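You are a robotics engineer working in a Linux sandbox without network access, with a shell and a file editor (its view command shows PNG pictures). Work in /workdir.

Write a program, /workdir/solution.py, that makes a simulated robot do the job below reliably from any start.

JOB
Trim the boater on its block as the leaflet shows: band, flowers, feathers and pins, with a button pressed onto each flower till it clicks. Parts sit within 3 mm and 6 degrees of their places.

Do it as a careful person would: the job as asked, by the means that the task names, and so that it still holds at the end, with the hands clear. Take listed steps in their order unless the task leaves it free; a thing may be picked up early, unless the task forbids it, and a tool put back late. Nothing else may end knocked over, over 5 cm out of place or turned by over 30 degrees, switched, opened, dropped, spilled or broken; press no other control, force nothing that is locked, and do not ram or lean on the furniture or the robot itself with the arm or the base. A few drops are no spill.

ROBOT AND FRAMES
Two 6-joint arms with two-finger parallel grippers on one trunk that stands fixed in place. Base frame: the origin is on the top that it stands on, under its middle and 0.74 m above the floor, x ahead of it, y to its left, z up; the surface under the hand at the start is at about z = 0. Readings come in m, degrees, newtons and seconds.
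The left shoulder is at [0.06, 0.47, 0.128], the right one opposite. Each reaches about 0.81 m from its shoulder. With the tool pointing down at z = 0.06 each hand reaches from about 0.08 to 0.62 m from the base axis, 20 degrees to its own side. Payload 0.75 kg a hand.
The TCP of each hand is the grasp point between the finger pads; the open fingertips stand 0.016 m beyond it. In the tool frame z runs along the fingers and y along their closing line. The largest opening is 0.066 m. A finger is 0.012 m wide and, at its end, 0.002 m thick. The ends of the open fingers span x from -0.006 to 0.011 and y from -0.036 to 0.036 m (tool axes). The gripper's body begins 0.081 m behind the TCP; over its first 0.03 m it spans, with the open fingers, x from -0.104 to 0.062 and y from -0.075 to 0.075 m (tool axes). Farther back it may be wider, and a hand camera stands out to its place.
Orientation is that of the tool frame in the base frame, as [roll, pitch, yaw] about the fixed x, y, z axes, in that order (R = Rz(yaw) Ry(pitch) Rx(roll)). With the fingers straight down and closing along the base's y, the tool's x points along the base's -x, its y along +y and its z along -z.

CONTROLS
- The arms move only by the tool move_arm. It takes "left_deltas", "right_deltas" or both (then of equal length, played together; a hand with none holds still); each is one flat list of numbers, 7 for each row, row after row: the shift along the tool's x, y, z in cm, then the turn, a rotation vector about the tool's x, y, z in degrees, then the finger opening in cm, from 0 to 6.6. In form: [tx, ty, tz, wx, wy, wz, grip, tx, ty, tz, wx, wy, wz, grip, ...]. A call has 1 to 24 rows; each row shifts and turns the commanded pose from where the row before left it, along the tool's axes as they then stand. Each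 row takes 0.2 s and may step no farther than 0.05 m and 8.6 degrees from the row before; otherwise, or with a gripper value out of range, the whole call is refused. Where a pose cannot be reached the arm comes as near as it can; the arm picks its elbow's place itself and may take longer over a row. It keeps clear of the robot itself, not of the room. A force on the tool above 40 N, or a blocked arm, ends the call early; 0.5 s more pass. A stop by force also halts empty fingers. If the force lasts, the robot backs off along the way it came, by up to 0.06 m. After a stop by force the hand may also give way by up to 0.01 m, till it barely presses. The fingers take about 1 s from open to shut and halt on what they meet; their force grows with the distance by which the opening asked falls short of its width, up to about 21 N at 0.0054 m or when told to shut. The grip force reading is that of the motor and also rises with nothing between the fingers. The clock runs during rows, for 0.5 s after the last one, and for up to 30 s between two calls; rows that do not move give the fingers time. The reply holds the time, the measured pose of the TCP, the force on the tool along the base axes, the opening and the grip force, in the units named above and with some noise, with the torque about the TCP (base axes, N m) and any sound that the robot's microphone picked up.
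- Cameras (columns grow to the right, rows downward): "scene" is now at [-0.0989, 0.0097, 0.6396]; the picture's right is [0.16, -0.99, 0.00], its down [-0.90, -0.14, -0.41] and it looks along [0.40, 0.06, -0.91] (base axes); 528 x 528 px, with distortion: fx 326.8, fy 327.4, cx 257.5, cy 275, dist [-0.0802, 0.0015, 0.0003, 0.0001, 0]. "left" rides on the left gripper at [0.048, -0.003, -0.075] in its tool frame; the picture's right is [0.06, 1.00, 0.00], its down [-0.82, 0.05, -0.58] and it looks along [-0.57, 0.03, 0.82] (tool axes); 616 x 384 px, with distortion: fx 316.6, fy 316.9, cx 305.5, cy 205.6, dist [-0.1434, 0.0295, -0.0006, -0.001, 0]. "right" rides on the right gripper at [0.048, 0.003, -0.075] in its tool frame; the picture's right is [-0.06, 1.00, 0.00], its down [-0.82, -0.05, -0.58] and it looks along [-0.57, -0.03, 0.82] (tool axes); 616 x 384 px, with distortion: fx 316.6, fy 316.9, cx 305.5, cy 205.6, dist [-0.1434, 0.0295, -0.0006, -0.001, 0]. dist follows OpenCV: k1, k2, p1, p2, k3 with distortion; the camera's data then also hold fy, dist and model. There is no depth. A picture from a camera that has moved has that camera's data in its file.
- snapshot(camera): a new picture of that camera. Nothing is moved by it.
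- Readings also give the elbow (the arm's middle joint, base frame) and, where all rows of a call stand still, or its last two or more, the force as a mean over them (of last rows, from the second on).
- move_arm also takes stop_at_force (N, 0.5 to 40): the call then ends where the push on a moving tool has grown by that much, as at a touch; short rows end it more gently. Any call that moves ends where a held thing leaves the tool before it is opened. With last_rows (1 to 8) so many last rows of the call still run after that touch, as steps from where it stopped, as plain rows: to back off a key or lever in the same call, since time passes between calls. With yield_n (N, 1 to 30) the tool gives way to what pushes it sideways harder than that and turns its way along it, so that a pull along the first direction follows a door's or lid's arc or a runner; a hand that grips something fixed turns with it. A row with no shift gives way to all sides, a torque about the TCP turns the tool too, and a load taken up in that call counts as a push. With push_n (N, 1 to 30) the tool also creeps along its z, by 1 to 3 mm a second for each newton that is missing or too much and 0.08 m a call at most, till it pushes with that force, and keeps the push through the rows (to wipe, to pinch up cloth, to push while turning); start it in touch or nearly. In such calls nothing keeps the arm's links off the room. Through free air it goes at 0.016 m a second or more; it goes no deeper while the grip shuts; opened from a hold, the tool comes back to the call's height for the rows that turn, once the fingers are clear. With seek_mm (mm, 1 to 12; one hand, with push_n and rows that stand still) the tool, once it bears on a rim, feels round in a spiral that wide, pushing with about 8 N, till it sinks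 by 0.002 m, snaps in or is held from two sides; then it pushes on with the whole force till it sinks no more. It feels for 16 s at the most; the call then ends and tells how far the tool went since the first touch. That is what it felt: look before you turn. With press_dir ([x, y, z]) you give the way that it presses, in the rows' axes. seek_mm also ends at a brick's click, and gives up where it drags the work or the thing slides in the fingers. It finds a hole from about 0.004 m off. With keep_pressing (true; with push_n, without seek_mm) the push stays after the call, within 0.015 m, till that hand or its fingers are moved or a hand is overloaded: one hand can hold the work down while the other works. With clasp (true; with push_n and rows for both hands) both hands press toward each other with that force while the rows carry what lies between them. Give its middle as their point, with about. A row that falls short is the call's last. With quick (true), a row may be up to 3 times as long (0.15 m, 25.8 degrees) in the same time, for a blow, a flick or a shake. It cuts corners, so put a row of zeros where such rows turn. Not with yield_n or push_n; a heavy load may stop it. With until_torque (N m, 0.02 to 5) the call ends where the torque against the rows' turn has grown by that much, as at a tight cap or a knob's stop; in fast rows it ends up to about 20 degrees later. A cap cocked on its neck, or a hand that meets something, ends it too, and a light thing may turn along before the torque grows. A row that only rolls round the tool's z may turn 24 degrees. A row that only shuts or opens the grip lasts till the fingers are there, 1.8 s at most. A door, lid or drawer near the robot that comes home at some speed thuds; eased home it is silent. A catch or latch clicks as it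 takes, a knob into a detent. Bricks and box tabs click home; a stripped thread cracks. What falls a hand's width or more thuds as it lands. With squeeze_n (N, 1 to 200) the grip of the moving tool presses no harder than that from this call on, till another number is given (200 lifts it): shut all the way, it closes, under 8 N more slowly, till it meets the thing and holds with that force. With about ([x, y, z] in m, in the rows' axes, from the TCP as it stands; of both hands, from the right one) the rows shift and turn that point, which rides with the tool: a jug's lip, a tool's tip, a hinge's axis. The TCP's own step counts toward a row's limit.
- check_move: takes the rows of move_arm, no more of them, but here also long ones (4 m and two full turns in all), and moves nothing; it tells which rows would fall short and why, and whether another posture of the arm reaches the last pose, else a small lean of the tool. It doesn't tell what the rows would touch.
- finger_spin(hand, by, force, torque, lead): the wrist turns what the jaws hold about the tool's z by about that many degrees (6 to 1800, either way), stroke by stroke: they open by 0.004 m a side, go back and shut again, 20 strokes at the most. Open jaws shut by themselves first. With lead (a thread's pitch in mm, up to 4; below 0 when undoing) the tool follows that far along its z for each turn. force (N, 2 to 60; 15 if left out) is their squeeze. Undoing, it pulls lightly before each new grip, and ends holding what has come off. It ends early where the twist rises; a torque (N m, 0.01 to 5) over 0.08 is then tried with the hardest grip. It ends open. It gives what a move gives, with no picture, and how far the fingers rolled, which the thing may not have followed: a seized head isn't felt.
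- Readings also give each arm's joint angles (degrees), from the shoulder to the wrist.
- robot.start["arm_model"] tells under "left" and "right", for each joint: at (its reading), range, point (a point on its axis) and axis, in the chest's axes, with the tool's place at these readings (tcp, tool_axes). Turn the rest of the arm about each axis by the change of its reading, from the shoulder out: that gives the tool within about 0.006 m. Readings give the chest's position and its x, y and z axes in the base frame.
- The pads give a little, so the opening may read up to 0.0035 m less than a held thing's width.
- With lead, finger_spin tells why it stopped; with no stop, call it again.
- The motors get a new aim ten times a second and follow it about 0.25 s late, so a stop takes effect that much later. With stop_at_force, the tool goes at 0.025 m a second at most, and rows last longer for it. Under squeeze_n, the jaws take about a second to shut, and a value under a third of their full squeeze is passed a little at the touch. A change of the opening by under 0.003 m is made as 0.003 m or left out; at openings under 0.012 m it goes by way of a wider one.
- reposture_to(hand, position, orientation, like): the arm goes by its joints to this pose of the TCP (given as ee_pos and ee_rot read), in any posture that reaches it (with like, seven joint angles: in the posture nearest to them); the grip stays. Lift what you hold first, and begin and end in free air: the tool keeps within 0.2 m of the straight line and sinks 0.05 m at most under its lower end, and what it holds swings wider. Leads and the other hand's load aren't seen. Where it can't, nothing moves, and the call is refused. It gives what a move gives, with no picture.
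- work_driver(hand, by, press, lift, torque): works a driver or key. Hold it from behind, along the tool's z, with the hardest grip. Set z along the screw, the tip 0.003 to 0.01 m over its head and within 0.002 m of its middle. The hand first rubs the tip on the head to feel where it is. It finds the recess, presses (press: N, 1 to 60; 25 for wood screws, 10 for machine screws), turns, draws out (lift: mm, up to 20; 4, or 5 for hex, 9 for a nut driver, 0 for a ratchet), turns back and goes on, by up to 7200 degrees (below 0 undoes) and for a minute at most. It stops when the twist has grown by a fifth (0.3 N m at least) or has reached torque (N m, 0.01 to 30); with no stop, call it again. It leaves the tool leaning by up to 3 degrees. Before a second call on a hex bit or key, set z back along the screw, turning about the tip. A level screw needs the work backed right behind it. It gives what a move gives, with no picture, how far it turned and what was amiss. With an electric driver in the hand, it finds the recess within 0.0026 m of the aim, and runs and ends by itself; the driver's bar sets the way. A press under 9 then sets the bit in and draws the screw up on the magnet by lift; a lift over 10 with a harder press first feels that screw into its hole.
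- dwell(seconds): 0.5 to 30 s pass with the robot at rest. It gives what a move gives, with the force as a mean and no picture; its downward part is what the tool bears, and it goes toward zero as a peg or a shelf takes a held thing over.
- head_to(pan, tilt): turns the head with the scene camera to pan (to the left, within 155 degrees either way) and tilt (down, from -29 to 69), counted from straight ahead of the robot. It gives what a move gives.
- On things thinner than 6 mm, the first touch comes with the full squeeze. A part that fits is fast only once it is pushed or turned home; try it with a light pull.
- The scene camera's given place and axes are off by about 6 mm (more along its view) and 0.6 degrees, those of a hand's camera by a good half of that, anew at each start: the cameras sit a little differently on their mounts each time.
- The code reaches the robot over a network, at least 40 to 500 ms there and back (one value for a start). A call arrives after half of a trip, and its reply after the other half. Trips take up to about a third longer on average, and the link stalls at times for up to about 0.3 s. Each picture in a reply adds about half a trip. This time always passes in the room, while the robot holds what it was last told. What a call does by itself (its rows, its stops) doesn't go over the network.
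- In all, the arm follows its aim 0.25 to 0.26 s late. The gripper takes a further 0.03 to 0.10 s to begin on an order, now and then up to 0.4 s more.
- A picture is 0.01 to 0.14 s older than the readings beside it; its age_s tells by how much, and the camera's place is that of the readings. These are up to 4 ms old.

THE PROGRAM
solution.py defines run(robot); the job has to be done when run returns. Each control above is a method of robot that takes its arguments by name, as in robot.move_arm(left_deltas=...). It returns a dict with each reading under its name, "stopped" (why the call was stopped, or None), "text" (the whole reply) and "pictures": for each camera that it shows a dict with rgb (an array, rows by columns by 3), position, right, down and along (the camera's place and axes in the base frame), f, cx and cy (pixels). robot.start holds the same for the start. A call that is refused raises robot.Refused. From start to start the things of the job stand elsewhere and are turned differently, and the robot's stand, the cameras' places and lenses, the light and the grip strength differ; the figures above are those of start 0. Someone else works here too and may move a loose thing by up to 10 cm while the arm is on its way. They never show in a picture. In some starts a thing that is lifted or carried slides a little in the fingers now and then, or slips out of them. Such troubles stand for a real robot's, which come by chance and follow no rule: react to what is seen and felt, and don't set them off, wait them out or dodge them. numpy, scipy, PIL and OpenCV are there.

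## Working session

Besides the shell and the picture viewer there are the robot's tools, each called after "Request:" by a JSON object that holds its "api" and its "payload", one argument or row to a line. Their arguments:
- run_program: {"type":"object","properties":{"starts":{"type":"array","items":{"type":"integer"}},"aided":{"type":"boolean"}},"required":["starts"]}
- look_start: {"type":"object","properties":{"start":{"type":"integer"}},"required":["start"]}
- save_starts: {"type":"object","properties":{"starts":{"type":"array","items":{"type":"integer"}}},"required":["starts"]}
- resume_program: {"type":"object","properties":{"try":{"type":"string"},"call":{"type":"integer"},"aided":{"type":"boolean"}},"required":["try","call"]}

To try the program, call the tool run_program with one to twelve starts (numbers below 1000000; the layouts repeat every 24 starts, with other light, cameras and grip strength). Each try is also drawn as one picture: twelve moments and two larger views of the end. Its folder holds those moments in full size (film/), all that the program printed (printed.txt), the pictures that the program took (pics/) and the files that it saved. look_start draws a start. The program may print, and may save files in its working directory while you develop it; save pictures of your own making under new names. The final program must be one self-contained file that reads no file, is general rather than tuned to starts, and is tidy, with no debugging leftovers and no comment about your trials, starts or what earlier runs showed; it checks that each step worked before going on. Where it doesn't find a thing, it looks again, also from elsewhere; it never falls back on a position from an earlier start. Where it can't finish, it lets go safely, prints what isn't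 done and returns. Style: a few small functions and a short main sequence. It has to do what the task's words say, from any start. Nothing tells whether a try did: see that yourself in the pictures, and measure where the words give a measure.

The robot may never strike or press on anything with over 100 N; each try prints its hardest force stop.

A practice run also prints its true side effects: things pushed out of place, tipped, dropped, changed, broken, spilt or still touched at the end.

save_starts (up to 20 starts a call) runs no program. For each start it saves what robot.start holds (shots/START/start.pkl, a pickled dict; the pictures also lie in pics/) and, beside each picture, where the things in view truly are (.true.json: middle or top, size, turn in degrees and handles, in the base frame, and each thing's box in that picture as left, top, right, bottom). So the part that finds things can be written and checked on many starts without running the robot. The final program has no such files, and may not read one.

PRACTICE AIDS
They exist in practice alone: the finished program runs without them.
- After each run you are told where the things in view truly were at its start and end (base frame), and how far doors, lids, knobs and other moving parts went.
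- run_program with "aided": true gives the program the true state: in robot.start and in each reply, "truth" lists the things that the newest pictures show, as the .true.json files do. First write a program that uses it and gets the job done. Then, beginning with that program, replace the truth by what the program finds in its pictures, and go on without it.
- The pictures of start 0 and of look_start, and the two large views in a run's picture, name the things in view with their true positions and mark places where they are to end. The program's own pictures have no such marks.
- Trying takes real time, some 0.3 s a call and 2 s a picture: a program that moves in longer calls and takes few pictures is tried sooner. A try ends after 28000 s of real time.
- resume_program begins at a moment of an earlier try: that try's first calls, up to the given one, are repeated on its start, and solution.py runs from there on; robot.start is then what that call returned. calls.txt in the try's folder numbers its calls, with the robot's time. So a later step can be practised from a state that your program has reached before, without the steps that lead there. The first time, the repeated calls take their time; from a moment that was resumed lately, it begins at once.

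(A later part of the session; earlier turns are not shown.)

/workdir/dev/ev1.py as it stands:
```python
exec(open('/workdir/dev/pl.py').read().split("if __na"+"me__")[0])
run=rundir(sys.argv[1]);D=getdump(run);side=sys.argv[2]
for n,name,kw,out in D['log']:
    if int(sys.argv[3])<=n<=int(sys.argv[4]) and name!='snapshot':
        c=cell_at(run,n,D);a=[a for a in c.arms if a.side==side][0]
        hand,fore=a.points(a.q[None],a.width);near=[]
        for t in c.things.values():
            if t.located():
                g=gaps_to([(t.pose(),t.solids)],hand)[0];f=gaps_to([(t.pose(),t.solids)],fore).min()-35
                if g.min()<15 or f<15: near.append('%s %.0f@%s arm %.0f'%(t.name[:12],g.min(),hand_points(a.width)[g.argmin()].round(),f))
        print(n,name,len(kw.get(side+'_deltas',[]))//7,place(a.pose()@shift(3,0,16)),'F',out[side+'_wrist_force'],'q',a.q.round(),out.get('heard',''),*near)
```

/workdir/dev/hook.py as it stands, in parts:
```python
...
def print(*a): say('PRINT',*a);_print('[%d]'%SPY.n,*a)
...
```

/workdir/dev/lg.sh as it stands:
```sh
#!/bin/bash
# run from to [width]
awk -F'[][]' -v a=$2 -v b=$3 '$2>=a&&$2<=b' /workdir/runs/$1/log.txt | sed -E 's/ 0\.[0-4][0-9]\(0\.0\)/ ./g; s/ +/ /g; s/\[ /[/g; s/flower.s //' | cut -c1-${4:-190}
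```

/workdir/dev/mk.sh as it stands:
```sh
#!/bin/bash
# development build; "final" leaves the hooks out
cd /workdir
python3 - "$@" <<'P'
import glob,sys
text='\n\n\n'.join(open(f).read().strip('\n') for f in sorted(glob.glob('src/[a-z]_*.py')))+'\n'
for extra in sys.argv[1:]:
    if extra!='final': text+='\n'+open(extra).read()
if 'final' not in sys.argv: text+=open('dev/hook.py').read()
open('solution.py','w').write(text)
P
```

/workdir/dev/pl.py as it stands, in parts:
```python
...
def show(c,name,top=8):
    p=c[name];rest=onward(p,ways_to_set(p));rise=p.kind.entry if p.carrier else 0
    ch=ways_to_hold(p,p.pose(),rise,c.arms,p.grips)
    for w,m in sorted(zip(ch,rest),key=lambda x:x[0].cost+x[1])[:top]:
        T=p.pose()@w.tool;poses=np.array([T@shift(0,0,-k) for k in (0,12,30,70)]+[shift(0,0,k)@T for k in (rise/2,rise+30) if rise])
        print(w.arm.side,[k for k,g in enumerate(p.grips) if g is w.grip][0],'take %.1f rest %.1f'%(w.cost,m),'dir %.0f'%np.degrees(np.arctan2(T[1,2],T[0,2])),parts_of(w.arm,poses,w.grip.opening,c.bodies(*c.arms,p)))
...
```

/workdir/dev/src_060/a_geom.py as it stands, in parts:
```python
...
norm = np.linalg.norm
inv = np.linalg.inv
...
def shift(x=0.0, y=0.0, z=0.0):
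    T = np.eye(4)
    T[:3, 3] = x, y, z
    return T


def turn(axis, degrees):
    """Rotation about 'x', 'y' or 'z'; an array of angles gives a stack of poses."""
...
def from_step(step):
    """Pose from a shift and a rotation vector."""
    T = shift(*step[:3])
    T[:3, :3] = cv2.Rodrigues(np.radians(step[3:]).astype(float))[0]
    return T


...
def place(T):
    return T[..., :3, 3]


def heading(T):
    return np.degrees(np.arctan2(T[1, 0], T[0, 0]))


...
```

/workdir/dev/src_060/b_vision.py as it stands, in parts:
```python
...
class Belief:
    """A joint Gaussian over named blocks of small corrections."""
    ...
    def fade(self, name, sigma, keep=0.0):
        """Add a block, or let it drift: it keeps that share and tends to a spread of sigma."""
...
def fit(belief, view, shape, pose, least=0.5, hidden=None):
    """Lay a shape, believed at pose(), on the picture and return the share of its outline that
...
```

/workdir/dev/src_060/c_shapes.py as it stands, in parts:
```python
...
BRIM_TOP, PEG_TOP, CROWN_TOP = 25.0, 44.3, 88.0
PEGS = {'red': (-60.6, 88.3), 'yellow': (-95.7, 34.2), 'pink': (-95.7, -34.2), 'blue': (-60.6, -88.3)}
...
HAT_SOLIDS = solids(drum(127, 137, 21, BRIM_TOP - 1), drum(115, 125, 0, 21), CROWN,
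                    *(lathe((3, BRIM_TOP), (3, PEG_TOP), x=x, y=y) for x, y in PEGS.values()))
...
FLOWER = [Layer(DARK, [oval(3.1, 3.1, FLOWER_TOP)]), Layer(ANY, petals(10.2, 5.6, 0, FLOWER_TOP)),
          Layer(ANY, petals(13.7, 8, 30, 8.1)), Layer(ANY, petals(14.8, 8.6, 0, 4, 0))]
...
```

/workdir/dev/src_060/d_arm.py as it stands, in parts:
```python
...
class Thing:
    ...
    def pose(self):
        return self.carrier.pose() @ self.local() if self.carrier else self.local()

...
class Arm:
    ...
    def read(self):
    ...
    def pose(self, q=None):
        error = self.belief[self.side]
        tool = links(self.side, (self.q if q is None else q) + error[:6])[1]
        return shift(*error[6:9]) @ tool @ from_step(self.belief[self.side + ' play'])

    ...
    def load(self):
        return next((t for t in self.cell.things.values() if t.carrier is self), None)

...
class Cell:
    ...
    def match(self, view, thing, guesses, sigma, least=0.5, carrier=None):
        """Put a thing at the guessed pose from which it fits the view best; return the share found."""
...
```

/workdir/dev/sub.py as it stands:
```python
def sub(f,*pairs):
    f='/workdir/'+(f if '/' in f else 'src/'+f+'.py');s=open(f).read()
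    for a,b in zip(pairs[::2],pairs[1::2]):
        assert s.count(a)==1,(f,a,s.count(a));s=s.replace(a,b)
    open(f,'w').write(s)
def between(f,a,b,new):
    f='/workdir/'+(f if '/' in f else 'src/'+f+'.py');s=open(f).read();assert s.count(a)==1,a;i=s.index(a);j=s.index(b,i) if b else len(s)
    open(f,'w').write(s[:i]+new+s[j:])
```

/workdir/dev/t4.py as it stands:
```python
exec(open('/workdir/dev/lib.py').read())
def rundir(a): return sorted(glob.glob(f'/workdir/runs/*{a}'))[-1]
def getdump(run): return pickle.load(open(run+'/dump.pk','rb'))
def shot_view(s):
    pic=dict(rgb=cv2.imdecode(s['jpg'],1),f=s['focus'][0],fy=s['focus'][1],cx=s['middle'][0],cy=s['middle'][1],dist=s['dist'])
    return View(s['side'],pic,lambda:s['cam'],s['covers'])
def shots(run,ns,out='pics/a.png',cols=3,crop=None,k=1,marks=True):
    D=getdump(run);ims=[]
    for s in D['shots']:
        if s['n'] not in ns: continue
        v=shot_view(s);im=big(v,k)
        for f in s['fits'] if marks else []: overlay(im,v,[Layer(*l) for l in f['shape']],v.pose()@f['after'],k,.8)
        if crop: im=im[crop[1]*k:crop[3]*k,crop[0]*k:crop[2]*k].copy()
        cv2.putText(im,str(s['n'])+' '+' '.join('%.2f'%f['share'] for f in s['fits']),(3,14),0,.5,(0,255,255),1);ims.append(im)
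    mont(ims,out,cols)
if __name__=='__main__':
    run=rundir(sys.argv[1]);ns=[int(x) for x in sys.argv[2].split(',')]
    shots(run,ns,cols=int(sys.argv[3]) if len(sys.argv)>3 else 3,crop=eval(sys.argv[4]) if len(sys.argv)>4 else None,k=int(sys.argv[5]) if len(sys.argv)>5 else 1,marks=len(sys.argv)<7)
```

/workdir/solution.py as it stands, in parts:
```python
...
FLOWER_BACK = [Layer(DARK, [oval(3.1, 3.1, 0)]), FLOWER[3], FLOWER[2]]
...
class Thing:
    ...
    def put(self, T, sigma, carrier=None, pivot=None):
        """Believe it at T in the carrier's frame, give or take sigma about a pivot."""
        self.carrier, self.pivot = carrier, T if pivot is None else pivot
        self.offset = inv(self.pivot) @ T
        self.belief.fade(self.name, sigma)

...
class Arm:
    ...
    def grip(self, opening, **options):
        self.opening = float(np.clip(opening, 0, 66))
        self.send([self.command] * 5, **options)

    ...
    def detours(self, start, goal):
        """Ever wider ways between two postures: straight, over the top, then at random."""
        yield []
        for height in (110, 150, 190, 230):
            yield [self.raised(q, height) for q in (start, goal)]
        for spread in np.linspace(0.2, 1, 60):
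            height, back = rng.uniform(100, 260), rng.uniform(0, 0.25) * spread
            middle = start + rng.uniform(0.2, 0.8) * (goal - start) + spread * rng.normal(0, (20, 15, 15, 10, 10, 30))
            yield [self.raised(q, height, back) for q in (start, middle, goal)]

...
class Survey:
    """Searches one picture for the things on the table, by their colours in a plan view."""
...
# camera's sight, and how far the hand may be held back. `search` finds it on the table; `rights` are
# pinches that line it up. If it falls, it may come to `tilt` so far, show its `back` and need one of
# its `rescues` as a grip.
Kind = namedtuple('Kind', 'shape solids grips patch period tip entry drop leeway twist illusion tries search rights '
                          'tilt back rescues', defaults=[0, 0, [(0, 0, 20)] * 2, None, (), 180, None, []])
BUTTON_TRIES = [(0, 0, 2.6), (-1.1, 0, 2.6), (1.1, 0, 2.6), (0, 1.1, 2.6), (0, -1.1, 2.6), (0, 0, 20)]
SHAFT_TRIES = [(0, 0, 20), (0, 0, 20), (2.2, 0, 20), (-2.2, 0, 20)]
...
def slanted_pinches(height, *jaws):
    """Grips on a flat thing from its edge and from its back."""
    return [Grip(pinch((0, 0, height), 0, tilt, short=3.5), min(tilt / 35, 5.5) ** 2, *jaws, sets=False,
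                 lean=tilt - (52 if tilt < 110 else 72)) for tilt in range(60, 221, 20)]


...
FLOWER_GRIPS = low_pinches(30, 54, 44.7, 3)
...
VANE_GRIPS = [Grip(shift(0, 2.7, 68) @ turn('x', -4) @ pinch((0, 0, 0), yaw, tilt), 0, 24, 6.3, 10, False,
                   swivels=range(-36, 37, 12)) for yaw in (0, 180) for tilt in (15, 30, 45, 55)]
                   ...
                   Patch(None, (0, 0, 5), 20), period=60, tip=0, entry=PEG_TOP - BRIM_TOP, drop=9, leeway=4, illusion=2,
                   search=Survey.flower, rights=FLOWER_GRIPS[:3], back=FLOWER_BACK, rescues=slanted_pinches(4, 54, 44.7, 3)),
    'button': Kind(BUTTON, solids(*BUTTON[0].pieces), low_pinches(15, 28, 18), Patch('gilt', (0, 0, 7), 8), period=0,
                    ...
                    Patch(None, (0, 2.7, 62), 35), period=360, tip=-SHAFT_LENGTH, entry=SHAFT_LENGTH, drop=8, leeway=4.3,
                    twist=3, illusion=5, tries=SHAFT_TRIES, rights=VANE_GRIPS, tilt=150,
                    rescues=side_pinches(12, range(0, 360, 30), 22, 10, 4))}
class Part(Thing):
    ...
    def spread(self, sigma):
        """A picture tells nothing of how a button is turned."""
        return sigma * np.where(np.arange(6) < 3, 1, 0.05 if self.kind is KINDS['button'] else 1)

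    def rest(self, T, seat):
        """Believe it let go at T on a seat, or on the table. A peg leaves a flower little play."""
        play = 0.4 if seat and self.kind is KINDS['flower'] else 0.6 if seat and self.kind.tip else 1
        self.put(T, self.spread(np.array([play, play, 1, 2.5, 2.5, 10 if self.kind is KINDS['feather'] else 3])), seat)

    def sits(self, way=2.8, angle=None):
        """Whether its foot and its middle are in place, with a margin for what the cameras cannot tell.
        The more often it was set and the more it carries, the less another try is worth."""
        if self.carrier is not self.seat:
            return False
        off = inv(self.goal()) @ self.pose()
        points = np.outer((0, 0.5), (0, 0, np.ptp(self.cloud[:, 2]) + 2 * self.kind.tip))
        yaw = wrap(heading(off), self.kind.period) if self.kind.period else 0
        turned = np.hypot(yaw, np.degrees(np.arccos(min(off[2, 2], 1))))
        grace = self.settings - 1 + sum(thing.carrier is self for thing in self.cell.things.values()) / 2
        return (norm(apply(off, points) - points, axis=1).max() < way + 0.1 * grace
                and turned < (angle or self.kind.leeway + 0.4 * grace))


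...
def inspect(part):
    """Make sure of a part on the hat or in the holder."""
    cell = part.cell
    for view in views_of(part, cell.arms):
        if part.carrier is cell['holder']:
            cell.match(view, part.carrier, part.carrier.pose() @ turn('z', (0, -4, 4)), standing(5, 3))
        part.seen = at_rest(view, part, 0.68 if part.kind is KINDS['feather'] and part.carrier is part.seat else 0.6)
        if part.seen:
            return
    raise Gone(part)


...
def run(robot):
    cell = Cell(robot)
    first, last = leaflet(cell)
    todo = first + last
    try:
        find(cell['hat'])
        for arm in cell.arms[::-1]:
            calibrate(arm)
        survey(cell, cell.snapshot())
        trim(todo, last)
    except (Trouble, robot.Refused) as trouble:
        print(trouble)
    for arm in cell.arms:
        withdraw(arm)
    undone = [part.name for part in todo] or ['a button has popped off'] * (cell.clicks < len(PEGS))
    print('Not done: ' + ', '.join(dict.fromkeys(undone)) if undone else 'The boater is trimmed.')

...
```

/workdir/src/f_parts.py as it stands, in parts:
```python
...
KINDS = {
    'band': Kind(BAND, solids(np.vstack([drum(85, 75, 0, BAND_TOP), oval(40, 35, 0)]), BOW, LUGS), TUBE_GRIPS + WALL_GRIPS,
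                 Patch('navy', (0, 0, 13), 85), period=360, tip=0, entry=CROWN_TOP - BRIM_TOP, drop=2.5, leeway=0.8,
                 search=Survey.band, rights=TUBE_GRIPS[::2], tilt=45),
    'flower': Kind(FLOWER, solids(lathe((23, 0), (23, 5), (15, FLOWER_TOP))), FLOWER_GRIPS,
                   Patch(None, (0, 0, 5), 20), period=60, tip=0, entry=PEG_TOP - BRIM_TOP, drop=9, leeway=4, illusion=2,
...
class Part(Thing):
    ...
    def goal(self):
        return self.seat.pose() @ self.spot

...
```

View /workdir/pics/a.png

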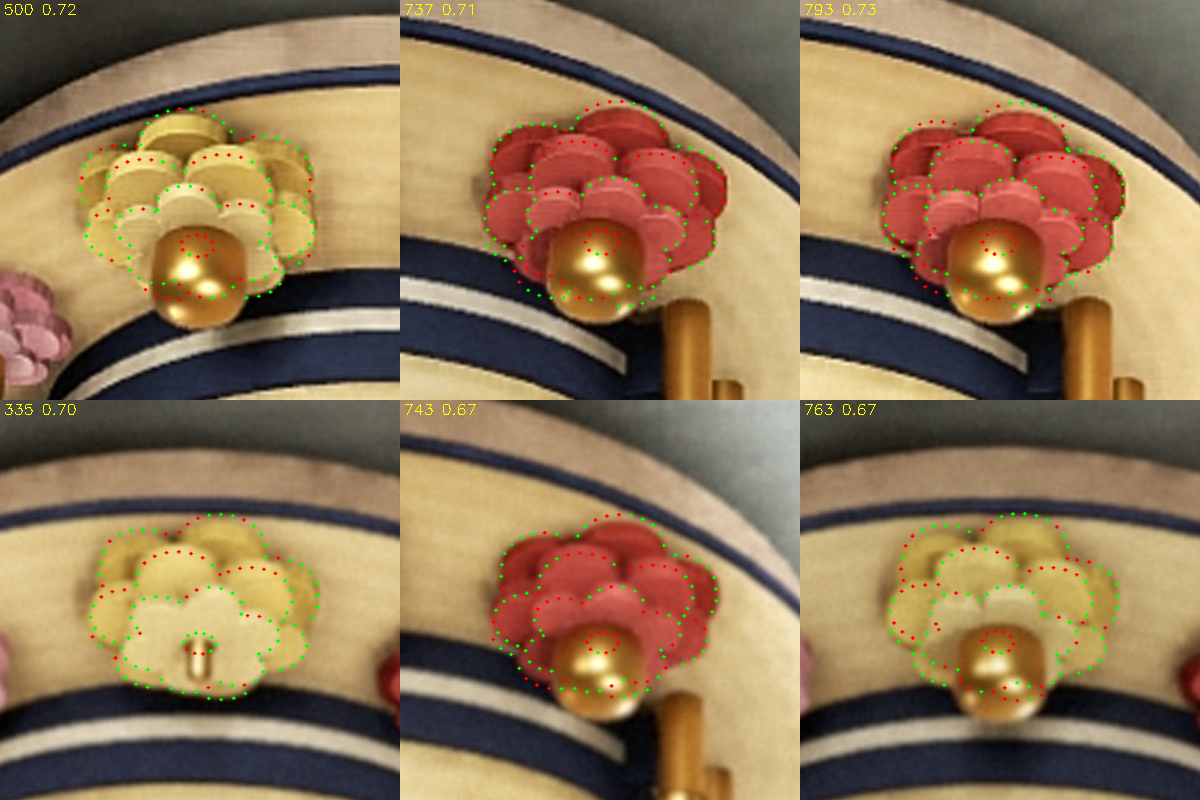

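```bash
cd /workdir && export OMP_NUM_THREADS=1 && cat > dev/fy2.py <<'E'
exec(open('/workdir/dev/t4.py').read().split("if __na"+"me__")[0])
def est(s,colour,sig):
    P=s['poses'];goal=P['hat']@shift(*PEGS[colour],BRIM_TOP)@turn('z',30);v=shot_view(s)
    bodies=[(P['hat'],HAT_SOLIDS)]+[(T,KINDS[n.split()[-1]].solids) for n,T in P.items() if n.split()[-1] in KINDS and n!=colour+' flower']
    b=Belief();best=(-1,)
    for a in (-12,0,12):
        b.fade('f',sig);T=goal@turn('z',a);pose=lambda:T@from_step(b['f'])
        sh=fit(b,v,FLOWER,pose,0.3,partial(hides,bodies,v));o=inv(goal)@pose()
        best=max(best,(sh-abs(a)/5000,heading(o),np.degrees(np.arccos(min(o[2,2],1))),o[2,3]))
    d=place(v.pose()-goal)
    return best+(np.degrees(np.arccos(d[2]/norm(d))),norm(d))
rows=[]
for run in sorted(glob.glob('/workdir/runs/'+sys.argv[1])):
    D=getdump(run);L=open(run+'/log.txt').read().split('\n')
    import re
    for colour in PEGS:
        ep=0;got=[]
        for l in L:
            m=re.match(r'\[(\d+)\] +(rest|hold|glance) .* %s flower \['%colour,l)
            if not m: continue
            if m[2]=='hold': ep+=1;continue
            s=[s for s in D['shots'] if s['n']<=int(m[1])][-1];P=s['poses']
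            if colour+' flower' not in P or norm(place(P[colour+' flower']-P['hat']@shift(*PEGS[colour],BRIM_TOP)))>12: continue
            rows.append((os.path.basename(run),colour,ep,int(m[1]),m[2],est(s,colour,(.5,.5,1,2.5,2.5,3)),est(s,colour,(.5,.5,1,.6,.6,3))))
pickle.dump(rows,open('/workdir/dev/fy2_%s.pk'%sys.argv[2],'wb'))
E
(python3 dev/fy2.py '064_*' a & python3 dev/fy2.py '06[01]_start5[12]*' b; wait) && cat > dev/fy3.py <<'E'
import pickle,numpy as np,glob
from collections import defaultdict
np.set_printoptions(precision=2,suppress=True,linewidth=200)
R=[r for f in glob.glob('/workdir/dev/fy2_*.pk') for r in pickle.load(open(f,'rb'))]
G=defaultdict(list)
for r in R: G[r[:3]].append(r)
E=[]
for k,g in G.items():
    top=[r for r in g if r[5][4]<38 and r[5][0]>0.75]
    if not top: continue
    ref=top[0][6][1]
    for r in g:
        if r is not top[0] and abs(r[6][1]-ref)<7: E.append((r[5][4],r[5][0],r[6][0],r[5][1]-ref,r[6][1]-ref,r[5][2],r[6][2],r[5][3],r[6][3]))
E=np.array(E);print(len(R),len(E))
for lo,hi in((0,38),(38,47),(47,70)):
    e=E[(E[:,0]>=lo)&(E[:,0]<hi)]
    if len(e): print(lo,len(e),'share mean',e[:,1:3].mean(0),'p5',np.percentile(e[:,1:3],5,0),'min',e[:,1:3].min(0),'yaw rms',np.sqrt((e[:,3:5]**2).mean(0)),'p95',np.percentile(abs(e[:,3:5]),95,0),'tilt p95',np.percentile(e[:,5:7],95,0),'z p95',np.percentile(abs(e[:,7:9]),95,0))
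A=np.array([r[5] for r in R if r[4]=='rest' and r[5][4]<38]);print(len(A),np.percentile(A[:,0],(1,5,50)),np.percentile(A[:,2],(50,95,99)),np.percentile(A[:,4:],(5,50,95),0))
E
python3 dev/fy3.py
```

```text
480 348
0 160 share mean [0.87 0.86] p5 [0.73 0.72] min [0.66 0.55] yaw rms [0.46 0.52] p95 [0.88 1.09] tilt p95 [3.56 1.31] z p95 [1.14 1.19]
38 4 share mean [0.91 0.9 ] p5 [0.89 0.89] min [0.89 0.89] yaw rms [0.46 0.24] p95 [0.74 0.35] tilt p95 [0.44 0.35] z p95 [1.27 1.28]
47 184 share mean [0.9  0.91] p5 [0.7  0.77] min [0.62 0.53] yaw rms [0.7  0.64] p95 [1.45 1.2 ] tilt p95 [5.74 0.75] z p95 [1.3  1.04]
252 [0.66 0.75 0.94] [0.93 3.06 4.31] [[ 13.85 154.18]
 [ 29.47 170.06]
 [ 36.43 192.03]]
```

```bash
cd /workdir && python3 - <<'E'
import pickle,numpy as np,glob
np.set_printoptions(precision=2,suppress=True,linewidth=200)
R=[r for f in glob.glob('/workdir/dev/fy2_*.pk') for r in pickle.load(open(f,'rb'))]
for r in R:
    if r[6][0]<0.68 or r[6][2]>2 or r[5][2]>6: print(r[:5],np.array(r[5]),np.array(r[6][:4]))
E
```

```text
('064_start540', 'red', 5, 498, 'rest') [  0.7   -0.5    8.37   1.47  50.54 187.22] [ 0.93 -0.73  0.17  0.8 ]
('064_start540', 'red', 5, 737, 'rest') [  0.73  -0.92   8.06   1.19  50.2  186.98] [ 0.91 -1.08  0.22  0.65]
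('064_start540', 'red', 7, 793, 'rest') [  0.73  -1.39   7.46   1.07  50.58 185.98] [ 0.87 -0.87  0.58  1.15]
('064_start540', 'red', 11, 873, 'rest') [  0.72  -1.69   9.76   2.15  50.51 187.23] [ 0.9  -2.    0.09  1.01]
('064_start541', 'yellow', 5, 490, 'rest') [  0.72  -0.95   3.18  -0.04  35.35 176.64] [ 0.67 -0.78  0.54  0.04]
('064_start542', 'red', 5, 743, 'rest') [  0.71  -1.08   7.42   1.26  51.63 197.19] [ 0.76 -1.52  0.21  0.8 ]
('064_start542', 'red', 7, 800, 'rest') [  0.62  -3.01   7.8    1.49  51.48 196.47] [ 0.79 -1.72  0.21  1.09]
('064_start542', 'red', 7, 836, 'rest') [  0.66  -1.51   8.67   1.8   51.34 196.43] [ 0.83 -1.55  0.28  1.16]
('064_start542', 'red', 11, 913, 'rest') [  0.73  -3.51   8.52   1.85  51.35 197.18] [ 0.83 -1.75  0.36  1.22]
('064_start542', 'yellow', 7, 523, 'rest') [  0.66  -1.19   4.23   0.45  34.64 185.33] [ 0.6  -1.98  0.48 -0.71]
('064_start542', 'yellow', 9, 763, 'rest') [  0.68  -0.24   6.11   0.32  50.88 196.2 ] [ 0.53 -1.95  0.96  0.05]
('064_start542', 'yellow', 11, 802, 'rest') [  0.69  -0.56   5.02   0.2   51.13 195.82] [ 0.59  1.57  1.07 -0.08]
('064_start542', 'yellow', 11, 874, 'rest') [  0.68  -0.76   4.44  -0.14  36.05 193.71] [ 0.55  1.14  0.46 -0.34]
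('064_start542', 'yellow', 11, 932, 'rest') [  0.66  -1.72   3.36  -0.11  35.65 194.66] [ 0.62 -2.63  0.52  0.07]
('064_start542', 'pink', 5, 543, 'rest') [  0.71  -1.04   3.07  -0.05  34.67 185.29] [0.64 0.28 0.46 0.11]
('064_start546', 'yellow', 5, 552, 'rest') [  0.66  -0.05   3.55  -0.02  34.91 183.71] [ 0.66  0.35  0.65 -0.12]
('064_start547', 'blue', 1, 264, 'rest') [  0.43   0.62   3.25  -0.85  49.95 185.18] [  0.39 -13.     0.03  -0.7 ]
('064_start547', 'blue', 1, 268, 'rest') [  0.37  -9.66   2.65  -1.63  34.4  187.3 ] [  0.4  -10.11   0.19  -1.6 ]
('064_start547', 'blue', 1, 274, 'rest') [  0.42  -5.6    4.78   0.32  50.14 187.3 ] [  0.41 -10.82   0.38   0.21]
```

```bash
cd /workdir && export OMP_NUM_THREADS=1 && sed -i 's/(.5,.5,1,.6,.6,3)/(.5,.5,1,1.3,1.3,3)/' dev/fy2.py && (python3 dev/fy2.py '064_*' a & python3 dev/fy2.py '06[01]_start5[12]*' b; wait) && python3 dev/fy3.py && python3 - <<'E'
import pickle,numpy as np,glob
np.set_printoptions(precision=2,suppress=True,linewidth=200)
R=[r for f in glob.glob('/workdir/dev/fy2_*.pk') for r in pickle.load(open(f,'rb'))]
for r in R:
    if r[6][0]<0.68 or r[6][2]>3.3 or r[5][2]>6: print(r[:5],np.array(r[5][:4]),np.array(r[6][:4]))
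E
```

```text
480 348
0 160 share mean [0.87 0.87] p5 [0.73 0.74] min [0.66 0.64] yaw rms [0.46 0.49] p95 [0.89 0.97] tilt p95 [3.56 2.8 ] z p95 [1.14 1.13]
38 4 share mean [0.91 0.9 ] p5 [0.89 0.89] min [0.89 0.89] yaw rms [0.48 0.25] p95 [0.76 0.34] tilt p95 [0.44 0.5 ] z p95 [1.27 1.27]
47 184 share mean [0.9  0.91] p5 [0.7 0.7] min [0.62 0.64] yaw rms [0.68 0.63] p95 [1.45 1.32] tilt p95 [5.74 2.51] z p95 [1.3 1. ]
252 [0.66 0.75 0.94] [0.93 3.06 4.31] [[ 13.85 154.18]
 [ 29.47 170.06]
 [ 36.43 192.03]]
('064_start540', 'red', 5, 498, 'rest') [ 0.7  -0.5   8.37  1.47] [ 0.81 -0.66  1.4   0.76]
('064_start540', 'red', 5, 737, 'rest') [ 0.73 -0.92  8.06  1.19] [ 0.89 -1.97  0.49  0.62]
('064_start540', 'red', 7, 793, 'rest') [ 0.73 -1.39  7.46  1.07] [ 0.75 -0.9   0.94  1.05]
('064_start540', 'red', 9, 833, 'rest') [0.86 0.35 0.61 1.24] [ 0.71 -0.54  3.88  1.23]
('064_start540', 'red', 11, 873, 'rest') [ 0.72 -1.69  9.76  2.15] [ 0.72 -1.33  2.53  0.99]
('064_start540', 'yellow', 7, 756, 'rest') [ 0.8  -1.64  4.14  0.47] [ 0.81 -1.61  3.35  0.5 ]
('064_start540', 'yellow', 9, 893, 'rest') [0.75 0.11 4.4  0.  ] [ 0.75 -0.58  3.44  0.01]
('064_start541', 'yellow', 5, 697, 'rest') [ 0.64  0.05  4.59 -0.22] [ 0.64 -1.45  3.45 -0.41]
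('064_start541', 'yellow', 7, 737, 'rest') [0.66 0.74 4.68 0.03] [0.66 0.19 2.72 0.02]
('064_start542', 'red', 5, 743, 'rest') [ 0.71 -1.08  7.42  1.26] [ 0.74 -0.15  0.19  0.88]
('064_start542', 'red', 7, 800, 'rest') [ 0.62 -3.01  7.8   1.49] [ 0.68 -3.34  3.97  0.73]
('064_start542', 'red', 7, 836, 'rest') [ 0.66 -1.51  8.67  1.8 ] [ 0.73 -0.48  0.79  1.22]
('064_start542', 'red', 11, 913, 'rest') [ 0.73 -3.51  8.52  1.85] [ 0.7  -3.15  2.99  0.83]
('064_start542', 'yellow', 7, 523, 'rest') [ 0.66 -1.19  4.23  0.45] [ 0.64 -0.02  3.02  0.49]
('064_start542', 'yellow', 9, 763, 'rest') [ 0.68 -0.24  6.11  0.32] [ 0.66 -1.77  4.36  0.19]
('064_start542', 'yellow', 11, 802, 'rest') [ 0.69 -0.56  5.02  0.2 ] [0.69 0.58 3.77 0.09]
('064_start542', 'yellow', 11, 874, 'rest') [ 0.68 -0.76  4.44 -0.14] [ 0.64 -0.6   3.44 -0.24]
('064_start542', 'yellow', 11, 932, 'rest') [ 0.66 -1.72  3.36 -0.11] [ 0.68 -2.73  2.29 -0.03]
('064_start546', 'red', 10, 808, 'glance') [ 0.72 -3.88  3.78  0.28] [ 0.72 -3.94  3.35  0.32]
('064_start546', 'yellow', 7, 825, 'rest') [ 0.64 -0.8   5.3   0.12] [0.65 0.4  3.66 0.15]
('064_start546', 'yellow', 11, 1008, 'rest') [ 0.66 -1.83  5.81 -0.06] [ 0.67 -0.98  2.11  0.31]
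('064_start546', 'yellow', 13, 1047, 'rest') [ 0.7  -1.33  5.05  0.36] [ 0.68 -1.44  2.4   0.53]
('064_start547', 'blue', 1, 264, 'rest') [ 0.43  0.62  3.25 -0.85] [ 0.37  2.3   2.02 -0.84]
('064_start547', 'blue', 1, 268, 'rest') [ 0.37 -9.66  2.65 -1.63] [ 0.38 -9.29  0.43 -1.67]
('064_start547', 'blue', 1, 274, 'rest') [ 0.42 -5.6   4.78  0.32] [ 0.42 11.61  1.57 -0.53]
```

```bash
cd /workdir && export OMP_NUM_THREADS=1 && bash dev/lg.sh 064_start546 24 90 200; python3 dev/ev1.py 064_start546 left 56 68 | cut -c1-200; echo; bash dev/lg.sh 064_start547 100 120 200
```

```text
[24] glance l . 0.86(0.5) band [244.4 317.1 -0.1] yaw 76.5 tilt 0.0
[28] descend left 0.4 [-0.4 -0.2 -0.4 -0.4 -0.1 -0.1] [-1.1, 0.2, 2.1]
[29] closed 48.1 [-0.5 -0.1 -0. -0.4 -0. -0. ]
[32] hold l 1.00(1.5) 0.98(0.7) band [246.1 315.5 72.1] yaw 76.9 tilt 1.1 | in hand [0.1 0.2 0.1 -0.3 0. 0.1] w48.1
[37] hold l 1.00(0.7) 0.97(0.3) band [345.3 27.4 121.1] yaw -89.3 tilt 0.5 | in hand [0.1 0.1 -0.1 -0.3 0.2 0.1] w48.1
[40] descend left 2.0 [-1.5 0.3 -1.5 0.1 -0.3 0.1] [-2.4, 3.1, 0.5]
[41] hold l 1.00(0.3) 0.97(0.2) band [344.3 24.3 101. ] yaw -89.4 tilt 0.3 | in hand [0.1 0.1 -0.2 -0.2 0.2 0.1] w48.1
[48] descend left -0.7 [-0.8 -0.1 0.7 -0. -0. -0. ] [0.3, -0.9, 0.1]
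[49] hold l 1.00(0.4) 0.97(0.3) band [343.6 24.7 91.2] yaw -89.3 tilt 0.1 | in hand [0.1 0.1 -0.4 -0.2 0.3 0.1] w48.1
[58] descend left 0.1 [-0.5 0.2 -0.5 -0.1 0.2 -0.1] [2.4, -2.8, 0.3]
[59] hold l 1.00(0.4) 0.96(0.3) band [344.6 25.2 47.4] yaw -89.2 tilt 0.2 | in hand [0.2 0.2 -0.5 -0.2 0.3 0.1] w48.1
[62] descend left 1.0 [0.7 -0.8 -1.5 -0.2 0.3 0. ] [0.0, 0.5, 2.5]
[63] hold l 1.00(0.2) 0.95(0.3) band [343.1 26.5 33.8] yaw -89.5 tilt 0.4 | in hand [0.1 0.1 -0.7 -0.3 0.5 0.1] w48.1
[64] !! move_arm stopped in row 4 (left hand): the force on the tool passed its limit at 40 N (the readings
[64] PRINT the left arm was stopped: stopped in row 4 (left hand): the force on the tool passed its limit at 40 N (the readings are from after the stop); the commanded pose is now the measured one; tr
[68] hold l 1.00(0.5) . 0.98(18.6) band [345.7 26. 138.1] yaw -88.3 tilt 8.3 | in hand [0.8 2.3 18.4 3.5 -7.1 1.3] w48.7
[73] descend left 0.8 [0.5 -0.9 -0.9 -0.1 0.1 0.1] [1.1, -1.0, 2.2]
[74] hold l 1.00(0.2) 0.95(5.0) band [342.5 26.4 99.2] yaw -87.4 tilt 0.4 | in hand [0.8 2.3 17.7 3.5 -6.8 1.3] w48.7
[76] descend left 1.1 [-0. 0. -1.9 -0.2 0.5 -0.1] [1.3, -1.5, 2.4]
[77] hold l 1.00(0.2) 0.92(5.2) band [343.6 25.9 92.8] yaw -87.1 tilt 0.5 | in hand [0.8 2.1 17.5 3.3 -6.7 1.2] w48.7
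[86] descend left 0.0 [-0.1 -0.4 -0.5 0.1 0.3 -0.2] [-0.9, 1.0, 3.5]
[87] hold l 1.00(0.2) 0.92(4.9) band [343.4 25.8 46.7] yaw -87.1 tilt 0.5 | in hand [0.9 2.1 17.1 3.3 -6.4 1.2] w48.7
56 move_arm 4 [343.3 120.   59.3] F [1.1, -0.6, 2.6] q [-52.  24.  86.   2.  71.  35.]  hat 7@[-11. -24.  -8.] arm 25 band -4@[-16. -24. -28.] arm 25
57 move_arm 4 [342.  121.6  55.8] F [1.9, -1.6, 2.8] q [-53.  24.  86.   2.  70.  35.]  hat 7@[-11.  24.  -8.] arm 25 band -4@[-18. -24. -42.] arm 25
58 move_arm 3 [343.2 119.9  54.7] F [2.4, -2.8, 0.3] q [-53.  24.  86.   2.  69.  35.]  hat 5@[-11. -24.  -8.] arm 25 band -5@[-18. -24. -42.] arm 25
60 move_arm 5 [343.3 119.9  51.4] F [0.6, 0.1, 3.3] q [-53.  24.  87.   2.  69.  35.]  hat 5@[-14. -24. -16.] arm 25 band -1@[ -2. -24.  16.] arm 25
61 move_arm 4 [342.9 120.4  45.3] F [1.1, -1.2, 1.7] q [-53.  25.  88.   2.  68.  36.]  hat 3@[-14.  24. -16.] arm 25 band -1@[-8. 24.  0.] arm 25
62 move_arm 4 [342.2 121.2  41.5] F [0.0, 0.5, 2.5] q [-53.  25.  88.   2.  67.  36.]  hat 3@[-14.  24. -16.] arm 25 band -2@[-8. 24.  0.] arm 25
64 move_arm 4 [341.6 120.2  37.8] F [-1.0, -0.1, -0.9] q [-52.  25.  88.   2.  67.  36.]  hat 2@[-16.  24. -28.] arm 25 band -1@[-2. 24. 16.] arm 25
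65 move_arm 5 [341.5 120.2  37.7] F [-0.7, 0.6, 0.0] q [-53.  25.  88.   2.  67.  36.]  hat 2@[-16.  24. -28.] arm 25 band -1@[-2. 24. 16.] arm 25
66 move_arm 18 [341.4 119.9 123. ] F [1.4, -1.0, -5.7] q [-53.  21.  78.   2.  82.  36.] 
67 move_arm 6 [342.4 121.4 126.2] F [7.3, -9.9, 1.4] q [-52.  20.  79.   2.  81.  36.] 

[101] glance r . . 1.00(0.8) red flower [37.3 -113.3 0.1] yaw 46.2 tilt 0.0
[106] descend left 0.2 [0.7 0. -0.2 -0.1 -0.1 -0. ] [-0.7, 1.4, 3.5]
[107] closed 39.4 [-0.1 -0. 1.8 -0.1 0.5 -0.1]
[110] hold r . . 0.98(0.5) red flower [36.3 -114. 68.2] yaw -133.3 tilt 0.7 | in hand [-0.2 -0.1 1.6 -0.3 0.4 0.1] w40.0
[110] relay [125. -10.5 0. ]
[110] PRINT the right arm finds no free way; trying again
[112] relay [125. -10.5 0. ]
[112] PRINT the right arm finds no free way; trying again
[113] relay [125. -10.5 0. ]
[119] hold r 1.00(0.7) 1.00(1.4) 0.97(0.6) red flower [125.9 -11.6 34. ] yaw -29.9 tilt 0.9 | in hand [-0.1 -0.1 1.5 -0.8 0.2 0.1] w40.0
```

```bash
cd /workdir && python3 - <<'E'
exec(open('dev/sub.py').read())
sub('f_parts','''        play = 0.4 if seat and self.kind is KINDS['flower'] else 0.6 if seat and self.kind.tip else 1
        self.put(T, self.spread(np.array([play, play, 1, 2.5, 2.5, 10 if self.kind is KINDS['feather'] else 3])), seat)
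''','''        play, lean = (0.4, 1.3) if seat and self.kind is KINDS['flower'] else (0.6 if seat and self.kind.tip else 1, 2.5)
        self.put(T, self.spread(np.array([play, play, 1, lean, lean, 10 if self.kind is KINDS['feather'] else 3])), seat)
''',
'''        The more often it was set and the more it carries, the less another try is worth."""''',
'''        The more often it was set and the more it carries, the less another try is worth. A flower's lean
        is mostly an effect of its shadow, and its button presses it flat."""''',
'''        turned = np.hypot(yaw, np.degrees(np.arccos(min(off[2, 2], 1))))
''','''        lean = np.degrees(np.arccos(min(off[2, 2], 1)))
        turned = np.hypot(yaw, lean / 4 if self.kind is KINDS['flower'] else lean)
''',
'''# pinches that line it up. If it falls, it may come to `tilt` so far, show its `back` and need one of
# its `rescues` as a grip.''','''# pinches that line it up, and in its place a share `proof` of its outline has to show. If it falls, it
# may come to `tilt` so far, show its `back` and need one of its `rescues` as a grip.''',
'''                          'tilt back rescues', defaults=[0, 0, [(0, 0, 20)] * 2, None, (), 180, None, []])''',
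'''                          'proof tilt back rescues', defaults=[0, 0, [(0, 0, 20)] * 2, None, (), 0.6, 180, None, []])''',
'''                   search=Survey.flower, rights=FLOWER_GRIPS[:3], back=FLOWER_BACK, rescues=slanted_pinches(4, 54, 44.7, 3)),''',
'''                   search=Survey.flower, rights=FLOWER_GRIPS[:3], proof=0.56, back=FLOWER_BACK,
                   rescues=slanted_pinches(4, 54, 44.7, 3)),''',
'''tries=SHAFT_TRIES, rights=VANE_GRIPS, tilt=150,''','''tries=SHAFT_TRIES, rights=VANE_GRIPS, proof=0.68, tilt=150,''')
sub('h_work',"0.68 if part.kind is KINDS['feather'] and part.carrier is part.seat else 0.6","part.kind.proof if part.carrier is part.seat else 0.6",
"print('Not done: ' + ', '.join(dict.fromkeys(undone)) if undone else 'The boater is trimmed.')","print('Not done or not confirmed: ' + ', '.join(dict.fromkeys(undone)) if undone else 'The boater is trimmed.')")
sub('d_arm','np.linspace(0.2, 1, 60)','np.linspace(0.2, 1, 150)')
E
dev/mk.sh && python3 -c "
import solution as s
print({k:(v.proof,v.tilt,len(v.rescues),v.back is not None) for k,v in s.KINDS.items()})"; for r in runs/06[014]*; do grep -h "rest .*flower \[" $r/log.txt | sed -E 's/ +/ /g' | awk -v r=$(basename $r) '{for(i=1;i<=NF;i++) if($(i+1)=="flower"){s=$(i-1); sub(/\(.*/,"",s); if (s+0<0.62) print r,$1,s,$i}}'; done
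```

```text
{'band': (0.6, 45, 0, False), 'flower': (0.56, 180, 9, True), 'button': (0.6, 180, 9, True), 'pin': (0.6, 150, 5, False), 'feather': (0.68, 150, 60, False)}
060_start521 [195] 0.49 yellow
061_start531 [112] 0.12 red
061_start531 [114] 0.13 red
061_start531 [120] 0.21 red
061_start531 [156] 0.35 red
061_start535 [213] 0.23 blue
061_start535 [218] 0.34 blue
061_start535 [222] 0.34 blue
061_start535 [228] 0.36 blue
064_start547 [264] 0.39 blue
064_start547 [268] 0.36 blue
064_start547 [274] 0.44 blue
```

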